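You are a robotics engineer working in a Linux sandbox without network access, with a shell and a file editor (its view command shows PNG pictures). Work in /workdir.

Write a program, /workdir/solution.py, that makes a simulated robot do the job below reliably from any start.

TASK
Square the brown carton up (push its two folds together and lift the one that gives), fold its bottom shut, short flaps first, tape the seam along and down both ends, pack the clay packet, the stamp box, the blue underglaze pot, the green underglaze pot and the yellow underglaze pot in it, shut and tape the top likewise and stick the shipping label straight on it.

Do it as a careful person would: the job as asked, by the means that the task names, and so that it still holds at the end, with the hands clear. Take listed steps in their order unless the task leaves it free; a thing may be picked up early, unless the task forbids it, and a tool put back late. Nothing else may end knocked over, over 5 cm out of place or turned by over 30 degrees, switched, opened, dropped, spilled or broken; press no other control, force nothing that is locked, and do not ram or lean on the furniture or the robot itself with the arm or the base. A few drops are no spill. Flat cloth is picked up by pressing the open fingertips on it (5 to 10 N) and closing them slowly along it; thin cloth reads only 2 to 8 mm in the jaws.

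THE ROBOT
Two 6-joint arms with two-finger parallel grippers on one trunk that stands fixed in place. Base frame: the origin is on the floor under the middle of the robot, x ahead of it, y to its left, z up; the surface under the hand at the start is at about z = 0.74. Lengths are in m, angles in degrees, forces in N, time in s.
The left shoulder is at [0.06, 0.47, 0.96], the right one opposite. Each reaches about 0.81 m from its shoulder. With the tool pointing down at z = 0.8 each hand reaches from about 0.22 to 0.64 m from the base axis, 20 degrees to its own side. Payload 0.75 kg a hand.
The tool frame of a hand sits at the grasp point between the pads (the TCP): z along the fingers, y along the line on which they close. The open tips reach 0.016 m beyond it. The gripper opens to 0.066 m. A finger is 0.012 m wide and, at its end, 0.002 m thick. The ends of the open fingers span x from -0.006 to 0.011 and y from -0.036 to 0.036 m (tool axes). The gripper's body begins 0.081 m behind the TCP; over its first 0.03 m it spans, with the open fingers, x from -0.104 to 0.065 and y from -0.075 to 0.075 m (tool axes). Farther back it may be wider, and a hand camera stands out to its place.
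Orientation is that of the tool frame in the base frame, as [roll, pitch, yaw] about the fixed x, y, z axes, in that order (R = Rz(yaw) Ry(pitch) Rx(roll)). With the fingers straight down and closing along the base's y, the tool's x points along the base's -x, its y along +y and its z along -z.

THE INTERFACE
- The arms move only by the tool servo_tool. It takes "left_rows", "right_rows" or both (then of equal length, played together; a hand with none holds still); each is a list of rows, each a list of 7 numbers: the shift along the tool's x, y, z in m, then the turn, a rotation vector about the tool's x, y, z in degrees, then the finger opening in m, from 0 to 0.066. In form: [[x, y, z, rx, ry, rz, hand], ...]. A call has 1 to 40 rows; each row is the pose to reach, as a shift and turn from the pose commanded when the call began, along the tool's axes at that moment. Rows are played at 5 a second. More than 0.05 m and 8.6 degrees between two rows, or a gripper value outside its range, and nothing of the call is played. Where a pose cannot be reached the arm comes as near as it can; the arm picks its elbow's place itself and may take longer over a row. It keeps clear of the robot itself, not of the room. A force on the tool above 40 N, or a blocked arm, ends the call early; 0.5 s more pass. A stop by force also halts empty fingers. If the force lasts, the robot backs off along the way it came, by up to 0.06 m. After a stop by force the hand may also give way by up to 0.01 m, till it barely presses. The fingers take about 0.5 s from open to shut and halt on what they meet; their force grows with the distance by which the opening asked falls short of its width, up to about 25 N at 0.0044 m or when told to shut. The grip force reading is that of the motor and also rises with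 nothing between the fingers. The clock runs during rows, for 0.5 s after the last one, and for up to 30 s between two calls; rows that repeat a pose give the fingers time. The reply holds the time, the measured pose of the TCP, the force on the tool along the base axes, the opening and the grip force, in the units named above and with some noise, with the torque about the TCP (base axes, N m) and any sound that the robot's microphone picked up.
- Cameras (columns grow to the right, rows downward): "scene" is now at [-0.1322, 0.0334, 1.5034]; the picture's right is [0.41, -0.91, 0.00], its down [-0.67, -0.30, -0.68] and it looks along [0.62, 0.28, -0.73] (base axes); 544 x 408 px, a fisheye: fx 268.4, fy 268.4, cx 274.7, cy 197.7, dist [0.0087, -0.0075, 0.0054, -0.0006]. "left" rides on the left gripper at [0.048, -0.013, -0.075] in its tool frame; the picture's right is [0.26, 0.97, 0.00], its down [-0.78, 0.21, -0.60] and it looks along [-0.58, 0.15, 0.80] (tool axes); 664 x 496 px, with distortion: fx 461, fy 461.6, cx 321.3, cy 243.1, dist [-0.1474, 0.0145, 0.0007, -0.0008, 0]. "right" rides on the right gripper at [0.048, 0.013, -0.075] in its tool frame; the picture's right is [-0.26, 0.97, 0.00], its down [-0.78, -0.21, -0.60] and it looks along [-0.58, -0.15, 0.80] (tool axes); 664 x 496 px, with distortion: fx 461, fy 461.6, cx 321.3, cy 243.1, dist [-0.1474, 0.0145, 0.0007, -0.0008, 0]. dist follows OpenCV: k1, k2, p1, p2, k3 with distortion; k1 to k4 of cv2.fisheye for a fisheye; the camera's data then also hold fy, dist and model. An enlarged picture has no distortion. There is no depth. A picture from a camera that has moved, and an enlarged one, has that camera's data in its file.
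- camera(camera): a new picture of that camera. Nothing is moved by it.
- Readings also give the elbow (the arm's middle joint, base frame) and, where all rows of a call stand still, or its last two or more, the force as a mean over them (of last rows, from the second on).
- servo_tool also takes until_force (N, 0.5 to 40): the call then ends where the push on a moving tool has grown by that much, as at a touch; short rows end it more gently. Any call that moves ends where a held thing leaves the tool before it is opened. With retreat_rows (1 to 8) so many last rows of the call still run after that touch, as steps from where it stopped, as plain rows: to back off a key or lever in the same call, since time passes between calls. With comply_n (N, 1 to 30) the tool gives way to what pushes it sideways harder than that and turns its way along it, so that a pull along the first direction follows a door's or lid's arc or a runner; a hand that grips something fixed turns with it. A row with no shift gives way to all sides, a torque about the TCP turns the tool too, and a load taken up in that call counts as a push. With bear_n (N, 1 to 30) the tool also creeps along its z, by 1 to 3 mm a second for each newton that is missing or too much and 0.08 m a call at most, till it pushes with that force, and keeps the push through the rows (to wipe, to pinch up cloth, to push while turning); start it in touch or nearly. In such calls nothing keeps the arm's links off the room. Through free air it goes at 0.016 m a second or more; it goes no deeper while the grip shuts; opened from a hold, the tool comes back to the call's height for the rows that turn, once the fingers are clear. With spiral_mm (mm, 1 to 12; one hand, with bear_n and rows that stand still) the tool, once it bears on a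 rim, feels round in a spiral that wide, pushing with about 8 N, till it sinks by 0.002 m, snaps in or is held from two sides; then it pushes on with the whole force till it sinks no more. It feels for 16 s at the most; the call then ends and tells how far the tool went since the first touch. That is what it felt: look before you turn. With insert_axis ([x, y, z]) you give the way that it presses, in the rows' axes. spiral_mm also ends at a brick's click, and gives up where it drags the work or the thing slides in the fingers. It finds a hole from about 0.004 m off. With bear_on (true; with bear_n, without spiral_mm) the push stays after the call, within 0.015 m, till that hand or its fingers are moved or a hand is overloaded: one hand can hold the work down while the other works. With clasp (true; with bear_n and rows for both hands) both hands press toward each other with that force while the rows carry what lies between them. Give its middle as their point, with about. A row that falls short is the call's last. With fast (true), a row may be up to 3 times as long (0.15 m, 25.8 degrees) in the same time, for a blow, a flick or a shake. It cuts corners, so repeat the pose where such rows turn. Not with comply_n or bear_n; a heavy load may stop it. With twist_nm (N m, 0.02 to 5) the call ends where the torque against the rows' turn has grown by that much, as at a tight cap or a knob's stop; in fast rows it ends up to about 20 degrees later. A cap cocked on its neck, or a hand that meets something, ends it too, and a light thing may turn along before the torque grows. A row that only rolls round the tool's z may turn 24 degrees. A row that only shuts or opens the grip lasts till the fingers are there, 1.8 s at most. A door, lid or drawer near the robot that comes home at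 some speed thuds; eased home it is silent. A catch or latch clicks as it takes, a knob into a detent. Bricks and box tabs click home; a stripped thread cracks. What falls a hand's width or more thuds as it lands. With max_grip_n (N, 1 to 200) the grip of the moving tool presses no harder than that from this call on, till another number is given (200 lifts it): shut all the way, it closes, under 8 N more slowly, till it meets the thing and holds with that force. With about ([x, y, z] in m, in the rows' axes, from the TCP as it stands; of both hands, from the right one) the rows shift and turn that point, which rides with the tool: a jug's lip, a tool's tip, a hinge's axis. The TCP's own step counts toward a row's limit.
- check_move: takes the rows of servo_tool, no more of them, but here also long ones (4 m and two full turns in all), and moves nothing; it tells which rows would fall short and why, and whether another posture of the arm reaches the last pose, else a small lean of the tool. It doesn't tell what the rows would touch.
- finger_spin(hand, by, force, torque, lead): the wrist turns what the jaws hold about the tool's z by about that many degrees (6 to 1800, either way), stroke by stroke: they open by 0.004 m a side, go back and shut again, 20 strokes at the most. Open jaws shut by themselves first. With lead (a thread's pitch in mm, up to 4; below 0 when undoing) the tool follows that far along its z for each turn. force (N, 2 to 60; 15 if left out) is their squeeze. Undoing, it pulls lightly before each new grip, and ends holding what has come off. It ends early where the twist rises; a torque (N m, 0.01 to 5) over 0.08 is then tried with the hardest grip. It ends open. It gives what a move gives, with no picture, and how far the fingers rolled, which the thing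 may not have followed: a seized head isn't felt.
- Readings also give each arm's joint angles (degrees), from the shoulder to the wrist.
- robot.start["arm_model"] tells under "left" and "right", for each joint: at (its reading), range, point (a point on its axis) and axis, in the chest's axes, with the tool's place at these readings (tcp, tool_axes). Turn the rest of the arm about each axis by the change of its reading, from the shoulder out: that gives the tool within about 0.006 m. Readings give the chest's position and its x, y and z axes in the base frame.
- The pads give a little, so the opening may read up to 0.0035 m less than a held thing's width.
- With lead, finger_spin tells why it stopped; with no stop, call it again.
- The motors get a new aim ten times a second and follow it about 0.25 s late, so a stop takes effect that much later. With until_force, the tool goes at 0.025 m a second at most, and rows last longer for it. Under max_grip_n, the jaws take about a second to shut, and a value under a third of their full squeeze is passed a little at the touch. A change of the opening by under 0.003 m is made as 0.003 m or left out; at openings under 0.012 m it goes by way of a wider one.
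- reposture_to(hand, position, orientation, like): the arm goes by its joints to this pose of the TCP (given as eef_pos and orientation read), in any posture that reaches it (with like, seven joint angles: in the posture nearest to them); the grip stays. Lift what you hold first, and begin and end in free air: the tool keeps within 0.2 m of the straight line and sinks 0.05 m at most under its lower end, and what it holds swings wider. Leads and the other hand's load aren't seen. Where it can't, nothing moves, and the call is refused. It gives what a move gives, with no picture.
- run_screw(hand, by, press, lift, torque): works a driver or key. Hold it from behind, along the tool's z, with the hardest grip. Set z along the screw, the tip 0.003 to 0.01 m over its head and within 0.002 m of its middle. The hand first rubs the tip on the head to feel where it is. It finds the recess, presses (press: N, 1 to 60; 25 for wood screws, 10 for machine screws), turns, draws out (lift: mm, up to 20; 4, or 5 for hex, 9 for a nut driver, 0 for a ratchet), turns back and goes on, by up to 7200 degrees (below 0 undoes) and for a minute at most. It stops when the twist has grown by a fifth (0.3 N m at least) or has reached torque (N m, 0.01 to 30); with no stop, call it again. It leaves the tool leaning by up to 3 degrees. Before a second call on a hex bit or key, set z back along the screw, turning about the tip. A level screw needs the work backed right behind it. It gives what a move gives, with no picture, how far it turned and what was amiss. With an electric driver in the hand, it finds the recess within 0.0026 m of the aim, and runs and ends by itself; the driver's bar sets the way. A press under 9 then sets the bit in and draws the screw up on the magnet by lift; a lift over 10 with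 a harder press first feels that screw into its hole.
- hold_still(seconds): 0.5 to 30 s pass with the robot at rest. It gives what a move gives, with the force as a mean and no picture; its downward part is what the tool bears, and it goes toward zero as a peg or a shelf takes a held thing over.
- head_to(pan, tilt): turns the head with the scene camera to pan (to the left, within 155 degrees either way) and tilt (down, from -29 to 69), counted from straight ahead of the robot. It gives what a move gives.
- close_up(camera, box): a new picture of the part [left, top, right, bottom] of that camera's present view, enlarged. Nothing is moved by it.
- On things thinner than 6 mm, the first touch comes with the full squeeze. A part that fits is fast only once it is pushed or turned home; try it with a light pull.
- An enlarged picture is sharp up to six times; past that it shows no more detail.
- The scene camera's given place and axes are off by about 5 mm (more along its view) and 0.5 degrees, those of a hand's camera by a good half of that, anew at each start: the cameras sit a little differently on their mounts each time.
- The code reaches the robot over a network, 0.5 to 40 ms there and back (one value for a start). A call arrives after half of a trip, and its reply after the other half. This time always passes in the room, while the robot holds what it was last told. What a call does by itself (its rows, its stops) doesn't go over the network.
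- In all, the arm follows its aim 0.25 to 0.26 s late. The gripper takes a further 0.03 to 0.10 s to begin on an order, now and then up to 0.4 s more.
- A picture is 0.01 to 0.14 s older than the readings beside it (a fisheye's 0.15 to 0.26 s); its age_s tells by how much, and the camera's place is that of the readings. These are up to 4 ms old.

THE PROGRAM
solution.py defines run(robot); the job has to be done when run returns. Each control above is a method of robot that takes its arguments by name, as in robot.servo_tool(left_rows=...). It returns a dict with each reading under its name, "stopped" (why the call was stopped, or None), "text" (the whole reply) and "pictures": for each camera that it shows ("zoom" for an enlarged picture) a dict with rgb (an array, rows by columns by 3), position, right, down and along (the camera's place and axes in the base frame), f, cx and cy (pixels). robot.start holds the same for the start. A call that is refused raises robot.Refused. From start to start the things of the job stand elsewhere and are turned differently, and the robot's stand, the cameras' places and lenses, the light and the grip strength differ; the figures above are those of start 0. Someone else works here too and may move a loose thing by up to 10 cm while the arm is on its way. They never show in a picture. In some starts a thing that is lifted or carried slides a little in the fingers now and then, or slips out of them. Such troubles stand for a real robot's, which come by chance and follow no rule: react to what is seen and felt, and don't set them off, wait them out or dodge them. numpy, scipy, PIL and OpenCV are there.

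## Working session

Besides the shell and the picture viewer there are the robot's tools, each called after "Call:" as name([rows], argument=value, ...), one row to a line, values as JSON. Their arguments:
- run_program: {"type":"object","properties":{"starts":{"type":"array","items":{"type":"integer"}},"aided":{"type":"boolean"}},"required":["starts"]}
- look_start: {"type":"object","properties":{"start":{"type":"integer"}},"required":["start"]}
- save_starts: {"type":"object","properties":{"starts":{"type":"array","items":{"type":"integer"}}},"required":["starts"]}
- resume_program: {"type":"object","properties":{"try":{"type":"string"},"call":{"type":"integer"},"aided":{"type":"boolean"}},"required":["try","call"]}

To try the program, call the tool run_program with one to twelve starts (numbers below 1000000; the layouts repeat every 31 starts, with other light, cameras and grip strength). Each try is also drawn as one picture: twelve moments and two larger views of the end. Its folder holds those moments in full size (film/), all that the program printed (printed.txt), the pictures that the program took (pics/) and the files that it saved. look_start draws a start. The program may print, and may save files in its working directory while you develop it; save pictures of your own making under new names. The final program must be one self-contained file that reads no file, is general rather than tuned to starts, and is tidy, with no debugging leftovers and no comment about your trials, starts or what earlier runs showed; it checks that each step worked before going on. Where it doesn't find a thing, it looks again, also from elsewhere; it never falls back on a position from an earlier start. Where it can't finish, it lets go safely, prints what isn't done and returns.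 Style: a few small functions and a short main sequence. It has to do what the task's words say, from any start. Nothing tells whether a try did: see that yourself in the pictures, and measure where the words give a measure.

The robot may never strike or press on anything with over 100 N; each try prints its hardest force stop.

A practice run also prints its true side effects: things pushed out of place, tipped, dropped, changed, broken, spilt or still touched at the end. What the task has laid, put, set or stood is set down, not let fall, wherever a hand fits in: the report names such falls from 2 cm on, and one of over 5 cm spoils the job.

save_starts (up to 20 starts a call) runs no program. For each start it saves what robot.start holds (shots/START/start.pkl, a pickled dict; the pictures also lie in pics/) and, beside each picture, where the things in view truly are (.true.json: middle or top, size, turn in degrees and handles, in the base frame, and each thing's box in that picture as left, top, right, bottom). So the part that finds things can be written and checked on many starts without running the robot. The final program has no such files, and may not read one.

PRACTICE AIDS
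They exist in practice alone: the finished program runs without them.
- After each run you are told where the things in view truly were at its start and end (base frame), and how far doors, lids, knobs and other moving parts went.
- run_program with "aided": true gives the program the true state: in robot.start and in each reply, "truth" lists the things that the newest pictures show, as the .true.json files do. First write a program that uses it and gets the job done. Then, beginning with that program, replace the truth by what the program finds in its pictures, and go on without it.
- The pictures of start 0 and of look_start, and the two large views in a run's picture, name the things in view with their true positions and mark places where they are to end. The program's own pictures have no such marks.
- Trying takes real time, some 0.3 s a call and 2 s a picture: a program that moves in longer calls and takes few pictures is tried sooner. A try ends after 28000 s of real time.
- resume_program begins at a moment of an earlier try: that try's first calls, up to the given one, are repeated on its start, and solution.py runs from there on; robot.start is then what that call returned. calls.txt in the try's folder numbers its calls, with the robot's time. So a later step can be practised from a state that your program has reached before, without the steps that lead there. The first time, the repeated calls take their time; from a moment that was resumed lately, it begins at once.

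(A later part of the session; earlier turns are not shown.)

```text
truly, at the start (base frame, m): brown carton middle [0.428, -0.102, 0.742], turned -63.0 degrees; clay packet middle [0.41, 0.199, 0.759], turned -79.0 degrees; brown carton inside top [0.384, -0.125, 0.818], turned -63.0 degrees; stamp box middle [0.604, 0.063, 0.756], turned -74.0 degrees; blue underglaze pot middle [0.321, 0.207, 0.763], turned -107.0 degrees; green underglaze pot middle [0.281, 0.053, 0.763], turned -88.0 degrees; yellow underglaze pot middle [0.401, 0.116, 0.763], turned 140.0 degrees; shipping label middle [0.539, 0.187, 0.815], turned -85.0 degrees; brown carton left bottom flap middle [0.332, -0.112, 0.748], turned to 0.0 degrees (shut 90.0, open 0.0); brown carton left wall middle [0.412, -0.071, 0.748], turned to 2.0 degrees (shut 90.0, open 0.0); brown carton front bottom flap middle [0.345, -0.145, 0.742], turned to 0.0 degrees (shut 90.0, open 0.0); brown carton left top flap middle [0.492, -0.029, 0.748], turned to 0.0 degrees (shut 90.0, open 0.0); brown carton front top flap middle [0.512, -0.059, 0.742], turned to 0.0 degrees (shut 90.0, open 0.0); brown carton back bottom flap middle [0.414, -0.278, 0.751], turned to 0.0 degrees (shut 90.0, open 0.0); brown carton back wall middle [0.497, -0.235, 0.751], turned to 178.0 degrees (shut 90.0, open 0.0); brown carton back top flap middle [0.581, -0.192, 0.751], turned to 0.0 degrees (shut 90.0, open 0.0)
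truly, at the end (base frame, m): brown carton middle [0.432, -0.044, 0.797], turned -41.0 degrees; yellow underglaze pot middle [0.376, -0.089, 0.766], turned -166.0 degrees; shipping label middle [0.411, -0.083, 0.855], turned -131.0 degrees; middle mould piece middle [0.435, 0.563, 0.779], turned -98.0 degrees; middle mould piece middle [0.5, 0.478, 0.779], turned -85.0 degrees; red wedge middle [0.425, 0.686, 0.797], turned -90.0 degrees; red tape gun middle [0.5, -0.548, 0.769], turned 0.0 degrees; pressure block middle [0.545, 0.565, 0.775], turned -86.0 degrees; brown carton back top flap middle [0.361, -0.135, 0.853], turned to 90.3 degrees (shut 90.0, open 0.0); brown carton right top flap middle [0.439, -0.154, 0.849], turned to 90.9 degrees (shut 90.0, open 0.0); brown carton back wall middle [0.336, -0.164, 0.797], turned to 92.2 degrees (shut 90.0, open 0.0); slip funnel middle [0.425, 0.737, 0.769], turned -90.0 degrees; brown carton right wall middle [0.468, -0.178, 0.797], turned to 87.8 degrees (shut 90.0, open 0.0)
truly, parts that move: brown carton left bottom flap turns from 90 (shut) to 0 (open) degrees: 0 at the start, -2 to 153.8 on the way, 89.7 at the end; brown carton left wall turns from 90 (shut) to 0 (open) degrees: 2 at the start, 2 to 135 on the way, 87.8 at the end; brown carton front bottom flap turns from 90 (shut) to 0 (open) degrees: 0 at the start, -29.8 to 90.6 on the way, 90 at the end; brown carton left top flap turns from 90 (shut) to 0 (open) degrees: 0 at the start, -84.9 to 155.8 on the way, 93.7 at the end; brown carton front top flap turns from 90 (shut) to 0 (open) degrees: 0 at the start, -118.4 to 90.5 on the way, 90.4 at the end; brown carton back bottom flap turns from 90 (shut) to 0 (open) degrees: 0 at the start, -31.5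 to 90.5 on the way, 90 at the end; brown carton back wall turns from 90 (shut) to 0 (open) degrees: 178 at the start, 45 to 178 on the way, 92.2 at the end; brown carton back top flap turns from 90 (shut) to 0 (open) degrees: 0 at the start, -30.1 to 90.5 on the way, 90.3 at the end

start 167: the program ran to its end; ended at 994 s after 480 calls; force stops 0; side effects: carton back top is still touched; carton front top is still touched; picture: runs/164_start167/film.png
truly, at the start (base frame, m): brown carton middle [0.484, -0.243, 0.742], turned -64.0 degrees; clay packet middle [0.481, 0.167, 0.759], turned 13.0 degrees; brown carton inside top [0.439, -0.265, 0.818], turned -64.0 degrees; stamp box middle [0.433, 0.038, 0.756], turned 73.0 degrees; blue underglaze pot middle [0.4, 0.151, 0.763], turned 177.0 degrees; green underglaze pot middle [0.613, 0.151, 0.763], turned 28.0 degrees; yellow underglaze pot middle [0.489, -0.061, 0.763], turned -2.0 degrees; shipping label middle [0.582, 0.003, 0.815], turned -91.0 degrees; brown carton front bottom flap middle [0.4, -0.284, 0.742], turned to 0.0 degrees (shut 90.0, open 0.0); brown carton left bottom flap middle [0.388, -0.251, 0.748], turned to 0.0 degrees (shut 90.0, open 0.0); brown carton left wall middle [0.469, -0.211, 0.748], turned to 2.0 degrees (shut 90.0, open 0.0); brown carton back bottom flap middle [0.465, -0.419, 0.751], turned to 0.0 degrees (shut 90.0, open 0.0); brown carton back wall middle [0.549, -0.378, 0.751], turned to 178.0 degrees (shut 90.0, open 0.0); brown carton left top flap middle [0.55, -0.172, 0.748], turned to 0.0 degrees (shut 90.0, open 0.0); brown carton front top flap middle [0.568, -0.202, 0.742], turned to 0.0 degrees (shut 90.0, open 0.0); brown carton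 back top flap middle [0.634, -0.337, 0.751], turned to 0.0 degrees (shut 90.0, open 0.0)
truly, at the end (base frame, m): yellow underglaze pot middle [0.419, -0.084, 0.768], turned 64.0 degrees; shipping label middle [0.582, 0.003, 0.815], turned -91.0 degrees; brown carton left wall middle [0.344, -0.027, 0.797], turned to 87.4 degrees (shut 90.0, open 0.0); brown carton front top flap middle [0.453, -0.064, 0.853], turned to 90.3 degrees (shut 90.0, open 0.0); brown carton back top flap middle [0.41, -0.129, 0.853], turned to 90.5 degrees (shut 90.0, open 0.0); brown carton back wall middle [0.386, -0.158, 0.797], turned to 92.6 degrees (shut 90.0, open 0.0); brown carton back bottom flap middle [0.41, -0.129, 0.742], turned to 90.1 degrees (shut 90.0, open 0.0); brown carton right wall middle [0.519, -0.166, 0.797], turned to 87.4 degrees (shut 90.0, open 0.0); label feeder middle [0.608, 0.002, 0.777], turned -91.0 degrees
truly, parts that move: brown carton front bottom flap turns from 90 (shut) to 0 (open) degrees: 0 at the start, -32.5 to 90.4 on the way, 90 at the end; brown carton left bottom flap turns from 90 (shut) to 0 (open) degrees: 0 at the start, -6.5 to 148.1 on the way, 89.7 at the end; brown carton left wall turns from 90 (shut) to 0 (open) degrees: 2 at the start, 2 to 135 on the way, 87.4 at the end; brown carton back bottom flap turns from 90 (shut) to 0 (open) degrees: 0 at the start, -30.3 to 90.4 on the way, 90.1 at the end; brown carton back wall turns from 90 (shut) to 0 (open) degrees: 178 at the start, 45 to 178 on the way, 92.6 at the end; brown carton left top flap turns from 90 (shut) to 0 (open) degrees: 0 at the start, -84.5 to 152.3 on the way, 91.8 at the end; brown carton front top flap turns from 90 (shut) to 0 (open) degrees: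 0 at the start, -117.8 to 90.4 on the way, 90.3 at the end; brown carton back top flap turns from 90 (shut) to 0 (open) degrees: 0 at the start, -30.5 to 90.5 on the way, 90.5 at the end

start 168: the program ran to its end; ended at 1141 s after 553 calls; force stops 0; side effects: none; picture: runs/164_start168/film.png
truly, at the start (base frame, m): brown carton middle [0.446, -0.072, 0.742], turned -81.0 degrees; clay packet middle [0.475, 0.202, 0.759], turned 130.0 degrees; brown carton inside top [0.397, -0.08, 0.818], turned -81.0 degrees; stamp box middle [0.544, 0.1, 0.756], turned 63.0 degrees; blue underglaze pot middle [0.587, 0.247, 0.763], turned -171.0 degrees; green underglaze pot middle [0.365, 0.217, 0.763], turned -87.0 degrees; yellow underglaze pot middle [0.359, 0.121, 0.763], turned 65.0 degrees; shipping label middle [0.68, 0.185, 0.815], turned -105.0 degrees; brown carton left bottom flap middle [0.352, -0.052, 0.748], turned to 0.0 degrees (shut 90.0, open 0.0); brown carton front bottom flap middle [0.354, -0.088, 0.742], turned to 0.0 degrees (shut 90.0, open 0.0); brown carton left wall middle [0.44, -0.038, 0.748], turned to 2.0 degrees (shut 90.0, open 0.0); brown carton back bottom flap middle [0.378, -0.236, 0.751], turned to 0.0 degrees (shut 90.0, open 0.0); brown carton back wall middle [0.471, -0.22, 0.751], turned to 178.0 degrees (shut 90.0, open 0.0); brown carton left top flap middle [0.529, -0.023, 0.748], turned to 0.0 degrees (shut 90.0, open 0.0); brown carton front top flap middle [0.539, -0.057, 0.742], turned to 0.0 degrees (shut 90.0, open 0.0); brown carton back top flap middle [0.563, -0.205, 0.751], turned to 0.0 degrees (shut 90.0, open 0.0)
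truly, at the end (base frame, m): brown carton middle [0.438, -0.039, 0.797], turned -41.0 degrees; yellow underglaze pot middle [0.373, -0.085, 0.768], turned 112.0 degrees; shipping label middle [0.406, -0.079, 0.855], turned -132.0 degrees; middle mould piece middle [0.485, 0.663, 0.779], turned -98.0 degrees; middle mould piece middle [0.55, 0.578, 0.779], turned -85.0 degrees; brown carton back top flap middle [0.367, -0.129, 0.853], turned to 90.1 degrees (shut 90.0, open 0.0); red tape gun middle [0.558, -0.476, 0.769], turned 24.0 degrees; brown carton right top flap middle [0.445, -0.148, 0.849], turned to 90.7 degrees (shut 90.0, open 0.0); brown carton back wall middle [0.342, -0.158, 0.797], turned to 92.2 degrees (shut 90.0, open 0.0); brown carton right wall middle [0.474, -0.172, 0.797], turned to 87.8 degrees (shut 90.0, open 0.0)
truly, parts that move: brown carton left bottom flap turns from 90 (shut) to 0 (open) degrees: 0 at the start, -2.6 to 155.3 on the way, 89.7 at the end; brown carton front bottom flap turns from 90 (shut) to 0 (open) degrees: 0 at the start, -31.7 to 90.5 on the way, 90 at the end; brown carton left wall turns from 90 (shut) to 0 (open) degrees: 2 at the start, 2 to 135 on the way, 87.8 at the end; brown carton back bottom flap turns from 90 (shut) to 0 (open) degrees: 0 at the start, -32.9 to 90.5 on the way, 90 at the end; brown carton back wall turns from 90 (shut) to 0 (open) degrees: 178 at the start, 45 to 178 on the way, 92.2 at the end; brown carton left top flap turns from 90 (shut) to 0 (open) degrees: 0 at the start, -85.1 to 156.1 on the way, 93.4 at the end; brown carton front top flap turns from 90 (shut) to 0 (open) degrees: 0 at the start, -124.4 to 90.4 on the way, 90.4 at the end; brown carton back top flap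 turns from 90 (shut) to 0 (open) degrees: 0 at the start, -31.5 to 90.4 on the way, 90.1 at the end

start 169: the program ran to its end; ended at 1129 s after 551 calls; force stops 0; side effects: none; picture: runs/164_start169/film.png
truly, at the start (base frame, m): brown carton middle [0.422, -0.146, 0.742], turned -71.0 degrees; clay packet middle [0.309, 0.308, 0.759], turned -48.0 degrees; brown carton inside top [0.375, -0.162, 0.818], turned -71.0 degrees; stamp box middle [0.478, 0.132, 0.756], turned 122.0 degrees; blue underglaze pot middle [0.403, 0.022, 0.763], turned 43.0 degrees; green underglaze pot middle [0.322, 0.137, 0.763], turned 136.0 degrees; yellow underglaze pot middle [0.463, 0.237, 0.763], turned 141.0 degrees; shipping label middle [0.603, 0.167, 0.815], turned -124.0 degrees; brown carton left bottom flap middle [0.326, -0.142, 0.748], turned to 0.0 degrees (shut 90.0, open 0.0); brown carton front bottom flap middle [0.333, -0.176, 0.742], turned to 0.0 degrees (shut 90.0, open 0.0); brown carton left wall middle [0.411, -0.113, 0.748], turned to 2.0 degrees (shut 90.0, open 0.0); brown carton left top flap middle [0.496, -0.084, 0.748], turned to 0.0 degrees (shut 90.0, open 0.0); brown carton back bottom flap middle [0.381, -0.318, 0.751], turned to 0.0 degrees (shut 90.0, open 0.0); brown carton front top flap middle [0.511, -0.116, 0.742], turned to 0.0 degrees (shut 90.0, open 0.0); brown carton back wall middle [0.47, -0.288, 0.751], turned to 178.0 degrees (shut 90.0, open 0.0); brown carton back top flap middle [0.559, -0.258, 0.751], turned to 0.0 degrees (shut 90.0, open 0.0)
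truly, at the end (base frame, m): brown carton middle [0.433, -0.037, 0.797], turned -40.0 degrees; yellow underglaze pot middle [0.372, -0.085, 0.768], turned -168.0 degrees; shipping label middle [0.405, -0.077, 0.855], turned -130.0 degrees; middle mould piece middle [0.435, 0.613, 0.779], turned -98.0 degrees; red tape gun middle [0.459, -0.493, 0.769], turned 6.0 degrees; middle mould piece middle [0.5, 0.528, 0.779], turned -85.0 degrees; red wedge middle [0.425, 0.736, 0.797], turned -90.0 degrees; brown carton back top flap middle [0.364, -0.13, 0.853], turned to 90.1 degrees (shut 90.0, open 0.0); pressure block middle [0.545, 0.615, 0.775], turned -86.0 degrees; brown carton right top flap middle [0.442, -0.146, 0.849], turned to 90.7 degrees (shut 90.0, open 0.0); brown carton back wall middle [0.339, -0.159, 0.797], turned to 92.5 degrees (shut 90.0, open 0.0); brown carton right wall middle [0.472, -0.17, 0.797], turned to 87.5 degrees (shut 90.0, open 0.0)
truly, parts that move: brown carton left bottom flap turns from 90 (shut) to 0 (open) degrees: 0 at the start, -2.7 to 155 on the way, 89.7 at the end; brown carton front bottom flap turns from 90 (shut) to 0 (open) degrees: 0 at the start, -30.7 to 90.4 on the way, 90 at the end; brown carton left wall turns from 90 (shut) to 0 (open) degrees: 2 at the start, 2 to 135 on the way, 87.5 at the end; brown carton left top flap turns from 90 (shut) to 0 (open) degrees: 0 at the start, -84.6 to 155.6 on the way, 93.5 at the end; brown carton back bottom flap turns from 90 (shut) to 0 (open) degrees: 0 at the start, -31.6 to 90.5 on the way, 90 at the end; brown carton front top flap turns from 90 (shut) to 0 (open) degrees: 0 at the start, -121.6 to 90.4 on the way, 90.4 at the end; brown carton back wall turns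 from 90 (shut) to 0 (open) degrees: 178 at the start, 45 to 178 on the way, 92.5 at the end; brown carton back top flap turns from 90 (shut) to 0 (open) degrees: 0 at the start, -30 to 90.4 on the way, 90.1 at the end

start 170: the program ran to its end; ended at 1144 s after 556 calls; force stops 0; side effects: none; picture: runs/164_start170/film.png
truly, at the start (base frame, m): brown carton middle [0.458, -0.116, 0.742], turned -106.0 degrees; clay packet middle [0.409, 0.068, 0.759], turned 1.0 degrees; brown carton inside top [0.41, -0.102, 0.818], turned -106.0 degrees; stamp box middle [0.435, 0.263, 0.756], turned -150.0 degrees; blue underglaze pot middle [0.307, 0.042, 0.763], turned 135.0 degrees; green underglaze pot middle [0.452, 0.167, 0.763], turned 3.0 degrees; yellow underglaze pot middle [0.499, 0.1, 0.763], turned 84.0 degrees; shipping label middle [0.62, 0.133, 0.815], turned -123.0 degrees; brown carton back bottom flap middle [0.327, -0.235, 0.751], turned to 0.0 degrees (shut 90.0, open 0.0); brown carton front bottom flap middle [0.367, -0.09, 0.742], turned to 0.0 degrees (shut 90.0, open 0.0); brown carton back wall middle [0.417, -0.26, 0.751], turned to 178.0 degrees (shut 90.0, open 0.0); brown carton left bottom flap middle [0.381, -0.058, 0.748], turned to 0.0 degrees (shut 90.0, open 0.0); brown carton left wall middle [0.467, -0.082, 0.748], turned to 2.0 degrees (shut 90.0, open 0.0); brown carton back top flap middle [0.507, -0.286, 0.751], turned to 0.0 degrees (shut 90.0, open 0.0); brown carton front top flap middle [0.548, -0.141, 0.742], turned to 0.0 degrees (shut 90.0, open 0.0); brown carton left top flap middle [0.554, -0.107, 0.748], turned to 0.0 degrees (shut 90.0, open 0.0)
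truly, at the end (base frame, m): brown carton middle [0.438, -0.045, 0.797], turned -38.0 degrees; yellow underglaze pot middle [0.383, -0.096, 0.766], turned 137.0 degrees; shipping label middle [0.416, -0.085, 0.855], turned -129.0 degrees; middle mould piece middle [0.485, 0.563, 0.779], turned -98.0 degrees; red tape gun middle [0.504, -0.465, 0.769], turned 14.0 degrees; middle mould piece middle [0.55, 0.478, 0.779], turned -85.0 degrees; red wedge middle [0.475, 0.686, 0.797], turned -90.0 degrees; brown carton back top flap middle [0.373, -0.14, 0.853], turned to 90.2 degrees (shut 90.0, open 0.0); brown carton back wall middle [0.35, -0.17, 0.797], turned to 92.6 degrees (shut 90.0, open 0.0); brown carton right top flap middle [0.451, -0.154, 0.849], turned to 90.7 degrees (shut 90.0, open 0.0); pressure block middle [0.595, 0.565, 0.775], turned -86.0 degrees; brown carton right wall middle [0.482, -0.176, 0.797], turned to 87.4 degrees (shut 90.0, open 0.0); slip funnel middle [0.475, 0.737, 0.769], turned -90.0 degrees
truly, parts that move: brown carton back bottom flap turns from 90 (shut) to 0 (open) degrees: 0 at the start, -33.6 to 90.5 on the way, 90 at the end; brown carton front bottom flap turns from 90 (shut) to 0 (open) degrees: 0 at the start, -31.1 to 90.4 on the way, 90 at the end; brown carton back wall turns from 90 (shut) to 0 (open) degrees: 178 at the start, 45 to 178 on the way, 92.6 at the end; brown carton left bottom flap turns from 90 (shut) to 0 (open) degrees: 0 at the start, -1.3 to 152.4 on the way, 89.7 at the end; brown carton left wall turns from 90 (shut) to 0 (open) degrees: 2 at the start, 2 to 135 on the way, 87.4 at the end; brown carton back top flap turns from 90 (shut) to 0 (open) degrees: 0 at the start, -32.5 to 90.5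 on the way, 90.2 at the end; brown carton front top flap turns from 90 (shut) to 0 (open) degrees: 0 at the start, -122.4 to 90.4 on the way, 90.4 at the end; brown carton left top flap turns from 90 (shut) to 0 (open) degrees: 0 at the start, -84.9 to 155.9 on the way, 93.9 at the end

start 171: the program ran to its end; ended at 1148 s after 552 calls; force stops 0; side effects: none; picture: runs/164_start171/film.png
truly, at the start (base frame, m): brown carton middle [0.425, -0.203, 0.742], turned -90.0 degrees; clay packet middle [0.43, 0.107, 0.759], turned -86.0 degrees; brown carton inside top [0.375, -0.203, 0.818], turned -90.0 degrees; stamp box middle [0.405, 0.03, 0.756], turned -80.0 degrees; blue underglaze pot middle [0.304, 0.032, 0.763], turned -177.0 degrees; green underglaze pot middle [0.509, 0.168, 0.763], turned -177.0 degrees; yellow underglaze pot middle [0.377, 0.204, 0.763], turned -97.0 degrees; shipping label middle [0.585, 0.042, 0.815], turned -90.0 degrees; brown carton left bottom flap middle [0.335, -0.168, 0.748], turned to 0.0 degrees (shut 90.0, open 0.0); brown carton front bottom flap middle [0.331, -0.203, 0.742], turned to 0.0 degrees (shut 90.0, open 0.0); brown carton left wall middle [0.425, -0.168, 0.748], turned to 2.0 degrees (shut 90.0, open 0.0); brown carton left top flap middle [0.515, -0.168, 0.748], turned to 0.0 degrees (shut 90.0, open 0.0); brown carton back bottom flap middle [0.331, -0.353, 0.751], turned to 0.0 degrees (shut 90.0, open 0.0); brown carton front top flap middle [0.519, -0.203, 0.742], turned to 0.0 degrees (shut 90.0, open 0.0); brown carton back wall middle [0.425, -0.353, 0.751], turned to 178.0 degrees (shut 90.0, open 0.0); brown carton back top flap middle [0.519, -0.353, 0.751],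 turned to 0.0 degrees (shut 90.0, open 0.0)
truly, at the end (base frame, m): brown carton middle [0.429, -0.04, 0.797], turned -41.0 degrees; yellow underglaze pot middle [0.369, -0.086, 0.768], turned -45.0 degrees; shipping label middle [0.398, -0.08, 0.855], turned -131.0 degrees; middle mould piece middle [0.435, 0.514, 0.779], turned -98.0 degrees; red wedge middle [0.425, 0.636, 0.797], turned -90.0 degrees; middle mould piece middle [0.5, 0.429, 0.779], turned -85.0 degrees; pressure block middle [0.545, 0.515, 0.775], turned -86.0 degrees; red tape gun middle [0.482, -0.588, 0.769], turned 10.0 degrees; slip funnel middle [0.425, 0.687, 0.769], turned -90.0 degrees; brown carton back top flap middle [0.359, -0.131, 0.853], turned to 90.3 degrees (shut 90.0, open 0.0); brown carton back wall middle [0.334, -0.16, 0.797], turned to 92.3 degrees (shut 90.0, open 0.0); slip funnel middle [0.425, 0.733, 0.769], turned -90.0 degrees; brown carton right top flap middle [0.437, -0.149, 0.849], turned to 90.9 degrees (shut 90.0, open 0.0); funnel stand middle [0.425, 0.733, 0.751], turned -90.0 degrees; brown carton right wall middle [0.466, -0.173, 0.797], turned to 87.7 degrees (shut 90.0, open 0.0)
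truly, parts that move: brown carton left bottom flap turns from 90 (shut) to 0 (open) degrees: 0 at the start, -2.7 to 156.3 on the way, 89.7 at the end; brown carton front bottom flap turns from 90 (shut) to 0 (open) degrees: 0 at the start, -33.2 to 90.6 on the way, 90 at the end; brown carton left wall turns from 90 (shut) to 0 (open) degrees: 2 at the start, 2 to 135 on the way, 87.7 at the end; brown carton left top flap turns from 90 (shut) to 0 (open) degrees: 0 at the start, -85.8 to 156.2 on the way, 94.1 at the end; brown carton back bottom flap turns from 90 (shut) to 0 (open) degrees: 0 at the start, -32.5 to 90.5 on the way, 90 at the end; brown carton front top flap turns from 90 (shut) to 0 (open) degrees: 0 at the start, -121.7 to 90.5 on the way, 90.4 at the end; brown carton back wall turns from 90 (shut) to 0 (open) degrees: 178 at the start, 45 to 178 on the way, 92.3 at the end; brown carton back top flap turns from 90 (shut) to 0 (open) degrees: 0 at the start, -32.2 to 90.5 on the way, 90.3 at the end

start 172: the program ran to its end; ended at 576 s after 271 calls; force stops 2, the hardest at 40 N; side effects: carton front bottom is still touched; picture: runs/164_start172/film.png
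truly, at the start (base frame, m): clay packet middle [0.441, 0.175, 0.759], turned -16.0 degrees; brown carton inside top [0.386, -0.269, 0.818], turned -6.0 degrees; stamp box middle [0.529, -0.044, 0.756], turned 66.0 degrees; blue underglaze pot middle [0.357, 0.108, 0.763], turned -150.0 degrees; green underglaze pot middle [0.403, 0.012, 0.763], turned 137.0 degrees; yellow underglaze pot middle [0.298, -0.005, 0.763], turned 21.0 degrees; shipping label middle [0.595, 0.135, 0.815], turned -84.0 degrees; brown carton front bottom flap middle [0.381, -0.313, 0.742], turned to 0.0 degrees (shut 90.0, open 0.0); brown carton left bottom flap middle [0.347, -0.305, 0.748], turned to 0.0 degrees (shut 90.0, open 0.0); brown carton back bottom flap middle [0.53, -0.329, 0.751], turned to 0.0 degrees (shut 90.0, open 0.0); brown carton left wall middle [0.356, -0.216, 0.748], turned to 2.0 degrees (shut 90.0, open 0.0); brown carton back wall middle [0.54, -0.236, 0.751], turned to 178.0 degrees (shut 90.0, open 0.0); brown carton left top flap middle [0.366, -0.127, 0.748], turned to 0.0 degrees (shut 90.0, open 0.0); brown carton front top flap middle [0.401, -0.126, 0.742], turned to 0.0 degrees (shut 90.0, open 0.0); brown carton back top flap middle [0.55, -0.142, 0.751], turned to 0.0 degrees (shut 90.0, open 0.0); red tape gun middle [0.441, -0.558, 0.769], turned 15.0 degrees
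truly, at the end (base frame, m): brown carton middle [0.34, -0.166, 0.871], turned -36.0 degrees; clay packet middle [0.272, 0.451, 0.759], turned 91.0 degrees; brown carton inside top [0.384, -0.104, 0.921], turned -36.0 degrees; stamp box middle [0.356, 0.365, 0.756], turned 0.0 degrees; blue underglaze pot middle [0.269, 0.54, 0.763], turned -150.0 degrees; green underglaze pot middle [0.272, 0.36, 0.763], turned 136.0 degrees; yellow underglaze pot middle [0.351, 0.451, 0.763], turned 23.0 degrees; shipping label middle [0.595, 0.135, 0.815], turned -84.0 degrees; brown carton left wall middle [0.297, -0.04, 0.871], turned to 87.4 degrees (shut 90.0, open 0.0); brown carton front bottom flap middle [0.362, -0.135, 0.927], turned to 90.4 degrees (shut 90.0, open 0.0); brown carton back bottom flap middle [0.412, -0.076, 0.927], turned to 90.5 degrees (shut 90.0, open 0.0); brown carton back wall middle [0.435, -0.045, 0.871], turned to 92.6 degrees (shut 90.0, open 0.0); brown carton right bottom flap middle [0.448, -0.147, 0.919], turned to 96.4 degrees (shut 90.0, open 0.0); brown carton left top flap middle [0.297, -0.04, 0.782], turned to 0.3 degrees (shut 90.0, open 0.0); red tape gun middle [0.43, -0.698, 0.767], turned 172.0 degrees; brown carton back top flap middle [0.436, -0.044, 0.778], turned to -2.1 degrees (shut 90.0, open 0.0)
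truly, parts that move: brown carton front bottom flap turns from 90 (shut) to 0 (open) degrees: 0 at the start, -26.7 to 90.4 on the way, 90.4 at the end; brown carton left bottom flap turns from 90 (shut) to 0 (open) degrees: 0 at the start, -1.1 to 153.9 on the way, 94 at the end; brown carton back bottom flap turns from 90 (shut) to 0 (open) degrees: 0 at the start, -32.9 to 90.5 on the way, 90.5 at the end; brown carton left wall turns from 90 (shut) to 0 (open) degrees: 2 at the start, 2 to 135 on the way, 87.4 at the end; brown carton back wall turns from 90 (shut) to 0 (open) degrees: 178 at the start, 45 to 178 on the way, 92.6 at the end; brown carton left top flap turns from 90 (shut) to 0 (open) degrees: 0 at the start, 0 to 0.4 on the way, 0.3 at the end; brown carton front top flap turns from 90 (shut) to 0 (open) degrees: 0 at the start, -1.2 to 3.1 on the way, 2 at the end; brown carton back top flap turns from 90 (shut) to 0 (open) degrees: 0 at the start, -2.2 to 2.6 on the way, -2.1 at the end

start 173: the program ran to its end; ended at 1217 s after 588 calls; force stops 0; side effects: none; picture: runs/164_start173/film.png
truly, at the start (base frame, m): brown carton middle [0.464, -0.216, 0.742], turned -69.0 degrees; clay packet middle [0.341, 0.159, 0.759], turned 143.0 degrees; brown carton inside top [0.417, -0.234, 0.818], turned -69.0 degrees; stamp box middle [0.636, -0.091, 0.756], turned 164.0 degrees; blue underglaze pot middle [0.477, 0.08, 0.763], turned -40.0 degrees; green underglaze pot middle [0.531, 0.206, 0.763], turned -95.0 degrees; yellow underglaze pot middle [0.515, -0.021, 0.763], turned 131.0 degrees; shipping label middle [0.633, 0.088, 0.815], turned -90.0 degrees; red wedge middle [0.475, 0.636, 0.797], turned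 -90.0 degrees; brown carton left bottom flap middle [0.367, -0.215, 0.748], turned to 0.0 degrees (shut 90.0, open 0.0); brown carton front bottom flap middle [0.376, -0.249, 0.742], turned to 0.0 degrees (shut 90.0, open 0.0); brown carton left wall middle [0.451, -0.183, 0.748], turned to 2.0 degrees (shut 90.0, open 0.0); slip funnel middle [0.475, 0.687, 0.769], turned -90.0 degrees; slip funnel middle [0.475, 0.733, 0.769], turned -90.0 degrees; slip funnel middle [0.475, 0.779, 0.769], turned -90.0 degrees; funnel stand middle [0.475, 0.733, 0.751], turned -90.0 degrees
truly, at the end (base frame, m): brown carton middle [0.433, -0.047, 0.797], turned -38.0 degrees; yellow underglaze pot middle [0.38, -0.096, 0.766], turned -128.0 degrees; shipping label middle [0.407, -0.092, 0.855], turned -129.0 degrees; middle mould piece middle [0.485, 0.514, 0.779], turned -98.0 degrees; red wedge middle [0.475, 0.636, 0.797], turned -90.0 degrees; middle mould piece middle [0.55, 0.429, 0.779], turned -85.0 degrees; brown carton back top flap middle [0.367, -0.142, 0.853], turned to 90.3 degrees (shut 90.0, open 0.0); red tape gun middle [0.496, -0.632, 0.769], turned -1.0 degrees; brown carton back wall middle [0.344, -0.172, 0.797], turned to 92.5 degrees (shut 90.0, open 0.0); brown carton right top flap middle [0.445, -0.156, 0.849], turned to 90.8 degrees (shut 90.0, open 0.0); slip funnel middle [0.475, 0.687, 0.769], turned -90.0 degrees; pressure block middle [0.595, 0.515, 0.775], turned -86.0 degrees; brown carton right wall middle [0.476, -0.179, 0.797], turned to 87.5 degrees (shut 90.0, open 0.0); slip funnel middle [0.475, 0.733, 0.769], turned -90.0 degrees
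truly, parts that move: brown carton left bottom flap turns from 90 (shut) to 0 (open) degrees: 0 at the start, -2.5 to 154.8 on the way, 89.7 at the end; brown carton front bottom flap turns from 90 (shut) to 0 (open) degrees: 0 at the start, -31.9 to 90.6 on the way, 90 at the end; brown carton left wall turns from 90 (shut) to 0 (open) degrees: 2 at the start, 2 to 135 on the way, 87.5 at the end; brown carton back bottom flap turns from 90 (shut) to 0 (open) degrees: 0 at the start, -34.8 to 90.5 on the way, 90 at the end; brown carton back wall turns from 90 (shut) to 0 (open) degrees: 178 at the start, 45 to 178 on the way, 92.5 at the end; brown carton left top flap turns from 90 (shut) to 0 (open) degrees: 0 at the start, -86 to 156.2 on the way, 94.2 at the end; brown carton front top flap turns from 90 (shut) to 0 (open) degrees: 0 at the start, -122.5 to 90.4 on the way, 90.4 at the end; brown carton back top flap turns from 90 (shut) to 0 (open) degrees: 0 at the start, -32.2 to 90.5 on the way, 90.3 at the end

start 174: the program ran to its end; ended at 1136 s after 552 calls; force stops 0; side effects: none; picture: runs/164_start174/film.png
truly, at the start (base frame, m): brown carton middle [0.431, -0.054, 0.742], turned -74.0 degrees; clay packet middle [0.379, 0.195, 0.759], turned 174.0 degrees; brown carton inside top [0.384, -0.068, 0.818], turned -74.0 degrees; stamp box middle [0.465, 0.266, 0.756], turned -179.0 degrees; blue underglaze pot middle [0.504, 0.118, 0.763], turned 15.0 degrees; green underglaze pot middle [0.357, 0.296, 0.763], turned -151.0 degrees; yellow underglaze pot middle [0.305, 0.144, 0.763], turned -18.0 degrees; shipping label middle [0.624, 0.114, 0.815], turned -66.0 degrees; brown carton left bottom flap middle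 [0.335, -0.046, 0.748], turned to 0.0 degrees (shut 90.0, open 0.0); brown carton front bottom flap middle [0.341, -0.081, 0.742], turned to 0.0 degrees (shut 90.0, open 0.0); brown carton back bottom flap middle [0.383, -0.225, 0.751], turned to 0.0 degrees (shut 90.0, open 0.0); brown carton left wall middle [0.422, -0.021, 0.748], turned to 2.0 degrees (shut 90.0, open 0.0); brown carton back wall middle [0.473, -0.198, 0.751], turned to 178.0 degrees (shut 90.0, open 0.0); brown carton left top flap middle [0.508, 0.004, 0.748], turned to 0.0 degrees (shut 90.0, open 0.0); brown carton front top flap middle [0.521, -0.028, 0.742], turned to 0.0 degrees (shut 90.0, open 0.0); brown carton back top flap middle [0.563, -0.172, 0.751], turned to 0.0 degrees (shut 90.0, open 0.0)
truly, at the end (base frame, m): brown carton middle [0.428, -0.048, 0.797], turned -40.0 degrees; yellow underglaze pot middle [0.372, -0.091, 0.768], turned 31.0 degrees; shipping label middle [0.402, -0.083, 0.855], turned -130.0 degrees; middle mould piece middle [0.435, 0.614, 0.779], turned -98.0 degrees; middle mould piece middle [0.5, 0.529, 0.779], turned -85.0 degrees; red tape gun middle [0.528, -0.528, 0.769], turned 15.0 degrees; brown carton back top flap middle [0.359, -0.14, 0.853], turned to 90.3 degrees (shut 90.0, open 0.0); red wedge middle [0.425, 0.736, 0.797], turned -90.0 degrees; brown carton right top flap middle [0.437, -0.157, 0.848], turned to 91.0 degrees (shut 90.0, open 0.0); brown carton back wall middle [0.334, -0.17, 0.797], turned to 92.3 degrees (shut 90.0, open 0.0); pressure block middle [0.545, 0.615, 0.775], turned -86.0 degrees; brown carton right wall middle [0.467, -0.18, 0.797], turned to 87.7 degrees (shut 90.0, open 0.0)
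truly, parts that move: brown carton left bottom flap turns from 90 (shut) to 0 (open) degrees: 0 at the start, -2.6 to 154.2 on the way, 89.7 at the end; brown carton front bottom flap turns from 90 (shut) to 0 (open) degrees: 0 at the start, -33 to 90.6 on the way, 90 at the end; brown carton back bottom flap turns from 90 (shut) to 0 (open) degrees: 0 at the start, -32.5 to 90.5 on the way, 90 at the end; brown carton left wall turns from 90 (shut) to 0 (open) degrees: 2 at the start, 2 to 135 on the way, 87.7 at the end; brown carton back wall turns from 90 (shut) to 0 (open) degrees: 178 at the start, 45 to 178 on the way, 92.3 at the end; brown carton left top flap turns from 90 (shut) to 0 (open) degrees: 0 at the start, -85 to 156.5 on the way, 94.3 at the end; brown carton front top flap turns from 90 (shut) to 0 (open) degrees: 0 at the start, -126.5 to 90.5 on the way, 90.4 at the end; brown carton back top flap turns from 90 (shut) to 0 (open) degrees: 0 at the start, -30.2 to 90.6 on the way, 90.3 at the end
```

```bash
cd /workdir; ls runs | grep '^164'; for s in 160 167 172 166 173; do echo == $s; grep -n -i -E "held thing|gun|FAILURE|Blocked|Dropped" runs/164_start$s/log.txt | cut -c1-220 | head -30; done
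```

```text
164_start158
164_start160
164_start165
164_start166
164_start167
164_start168
164_start169
164_start170
164_start171
164_start172
164_start173
164_start174
== 160
58:   gun 410,-507,769 -4 False
59:   gun score 0.7 2,-2,3
119:   ! 249 persist>seal>tape>stroke>put_gun_back>stand_gun_on_nose>carry_gun>fly>gets_through heard: thud stopped in row 6 (right hand): the held thing left the tool; the commanded pose is now the measured one
121:BLOCKED 251
126:   gun 601,-628,769 172 True
127:   ! 260 persist>seal>tape>stroke>take_gun>turn_gun_over>swing>fly>gets_through stopped in row 12 (right hand): the force on the tool passed its limit at 40 N (the readings are from after the stop); the commanded pos
129:BLOCKED 260
134:   gun 601,-628,769 172 True
135:   ! 269 persist>seal>tape>stroke>take_gun>turn_gun_over>swing>fly>gets_through stopped in row 14 (right hand): the force on the tool passed its limit at 40 N (the readings are from after the stop); the commanded pos
137:FAILURE an arm met something on its way [('main', 2442), ('persist', 2284), ('seal', 1907), ('tape', 1886), ('stroke', 1870), ('take_gun', 1684), ('turn_gun_over', 1670), ('swing', 334), ('fly', 304), ('move', 300)]
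== 167
63:   gun 616,-618,769 -2 False
64:   ! 228 persist>seal>tape>stroke>take_gun>try_gun>gets_through stopped in row 11 (right hand): the held thing left the tool; the commanded pose is now the measured one
66:   gun score 0.65 -5,5,-12
213:   gun 644,-614,769 -1 False
214:FAILURE the tape gun is out of reach [('main', 2442), ('persist', 2280), ('seal', 1907), ('tape', 1886), ('stroke', 1870), ('take_gun', 1685), ('tipping_place', 1625)]
== 172
63:   gun 405,-584,769 15 False
64:   gun score 0.7 8,17,-11
125:   ! 251 persist>seal>tape>stroke>put_gun_back>stand_gun_on_nose>carry_gun>fly>gets_through stopped in row 9 (right hand): the held thing left the tool; the commanded pose is now the measured one
127:BLOCKED 253
132:   gun 525,-735,769 167 True
133:   ! 262 persist>seal>tape>stroke>take_gun>turn_gun_over>swing>fly>gets_through stopped in row 14 (right hand): the force on the tool passed its limit at 40 N (the readings are from after the stop); the commanded pos
135:BLOCKED 262
142:   gun 525,-733,769 169 True
143:   ! 271 persist>seal>tape>stroke>take_gun>turn_gun_over>swing>fly>gets_through stopped in row 14 (right hand): the force on the tool passed its limit at 40 N (the readings are from after the stop); the commanded pos
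145:FAILURE an arm met something on its way [('main', 2442), ('persist', 2284), ('seal', 1907), ('tape', 1886), ('stroke', 1870), ('take_gun', 1684), ('turn_gun_over', 1670), ('swing', 334), ('fly', 304), ('move', 300)]
== 166
58:   gun 456,-567,769 -8 False
59:   gun score 0.68 3,9,-6
198:   gun 459,-563,769 1 False
199:   gun score 0.68 -1,11,0
265:   gun 460,-563,769 0 False
266:   gun score 0.68 1,12,-1
== 173
63:   gun 450,-652,769 -1 False
64:   gun score 0.67 -21,-17,-2
207:   gun 454,-650,769 0 False
208:   gun score 0.67 -17,-16,-3
```

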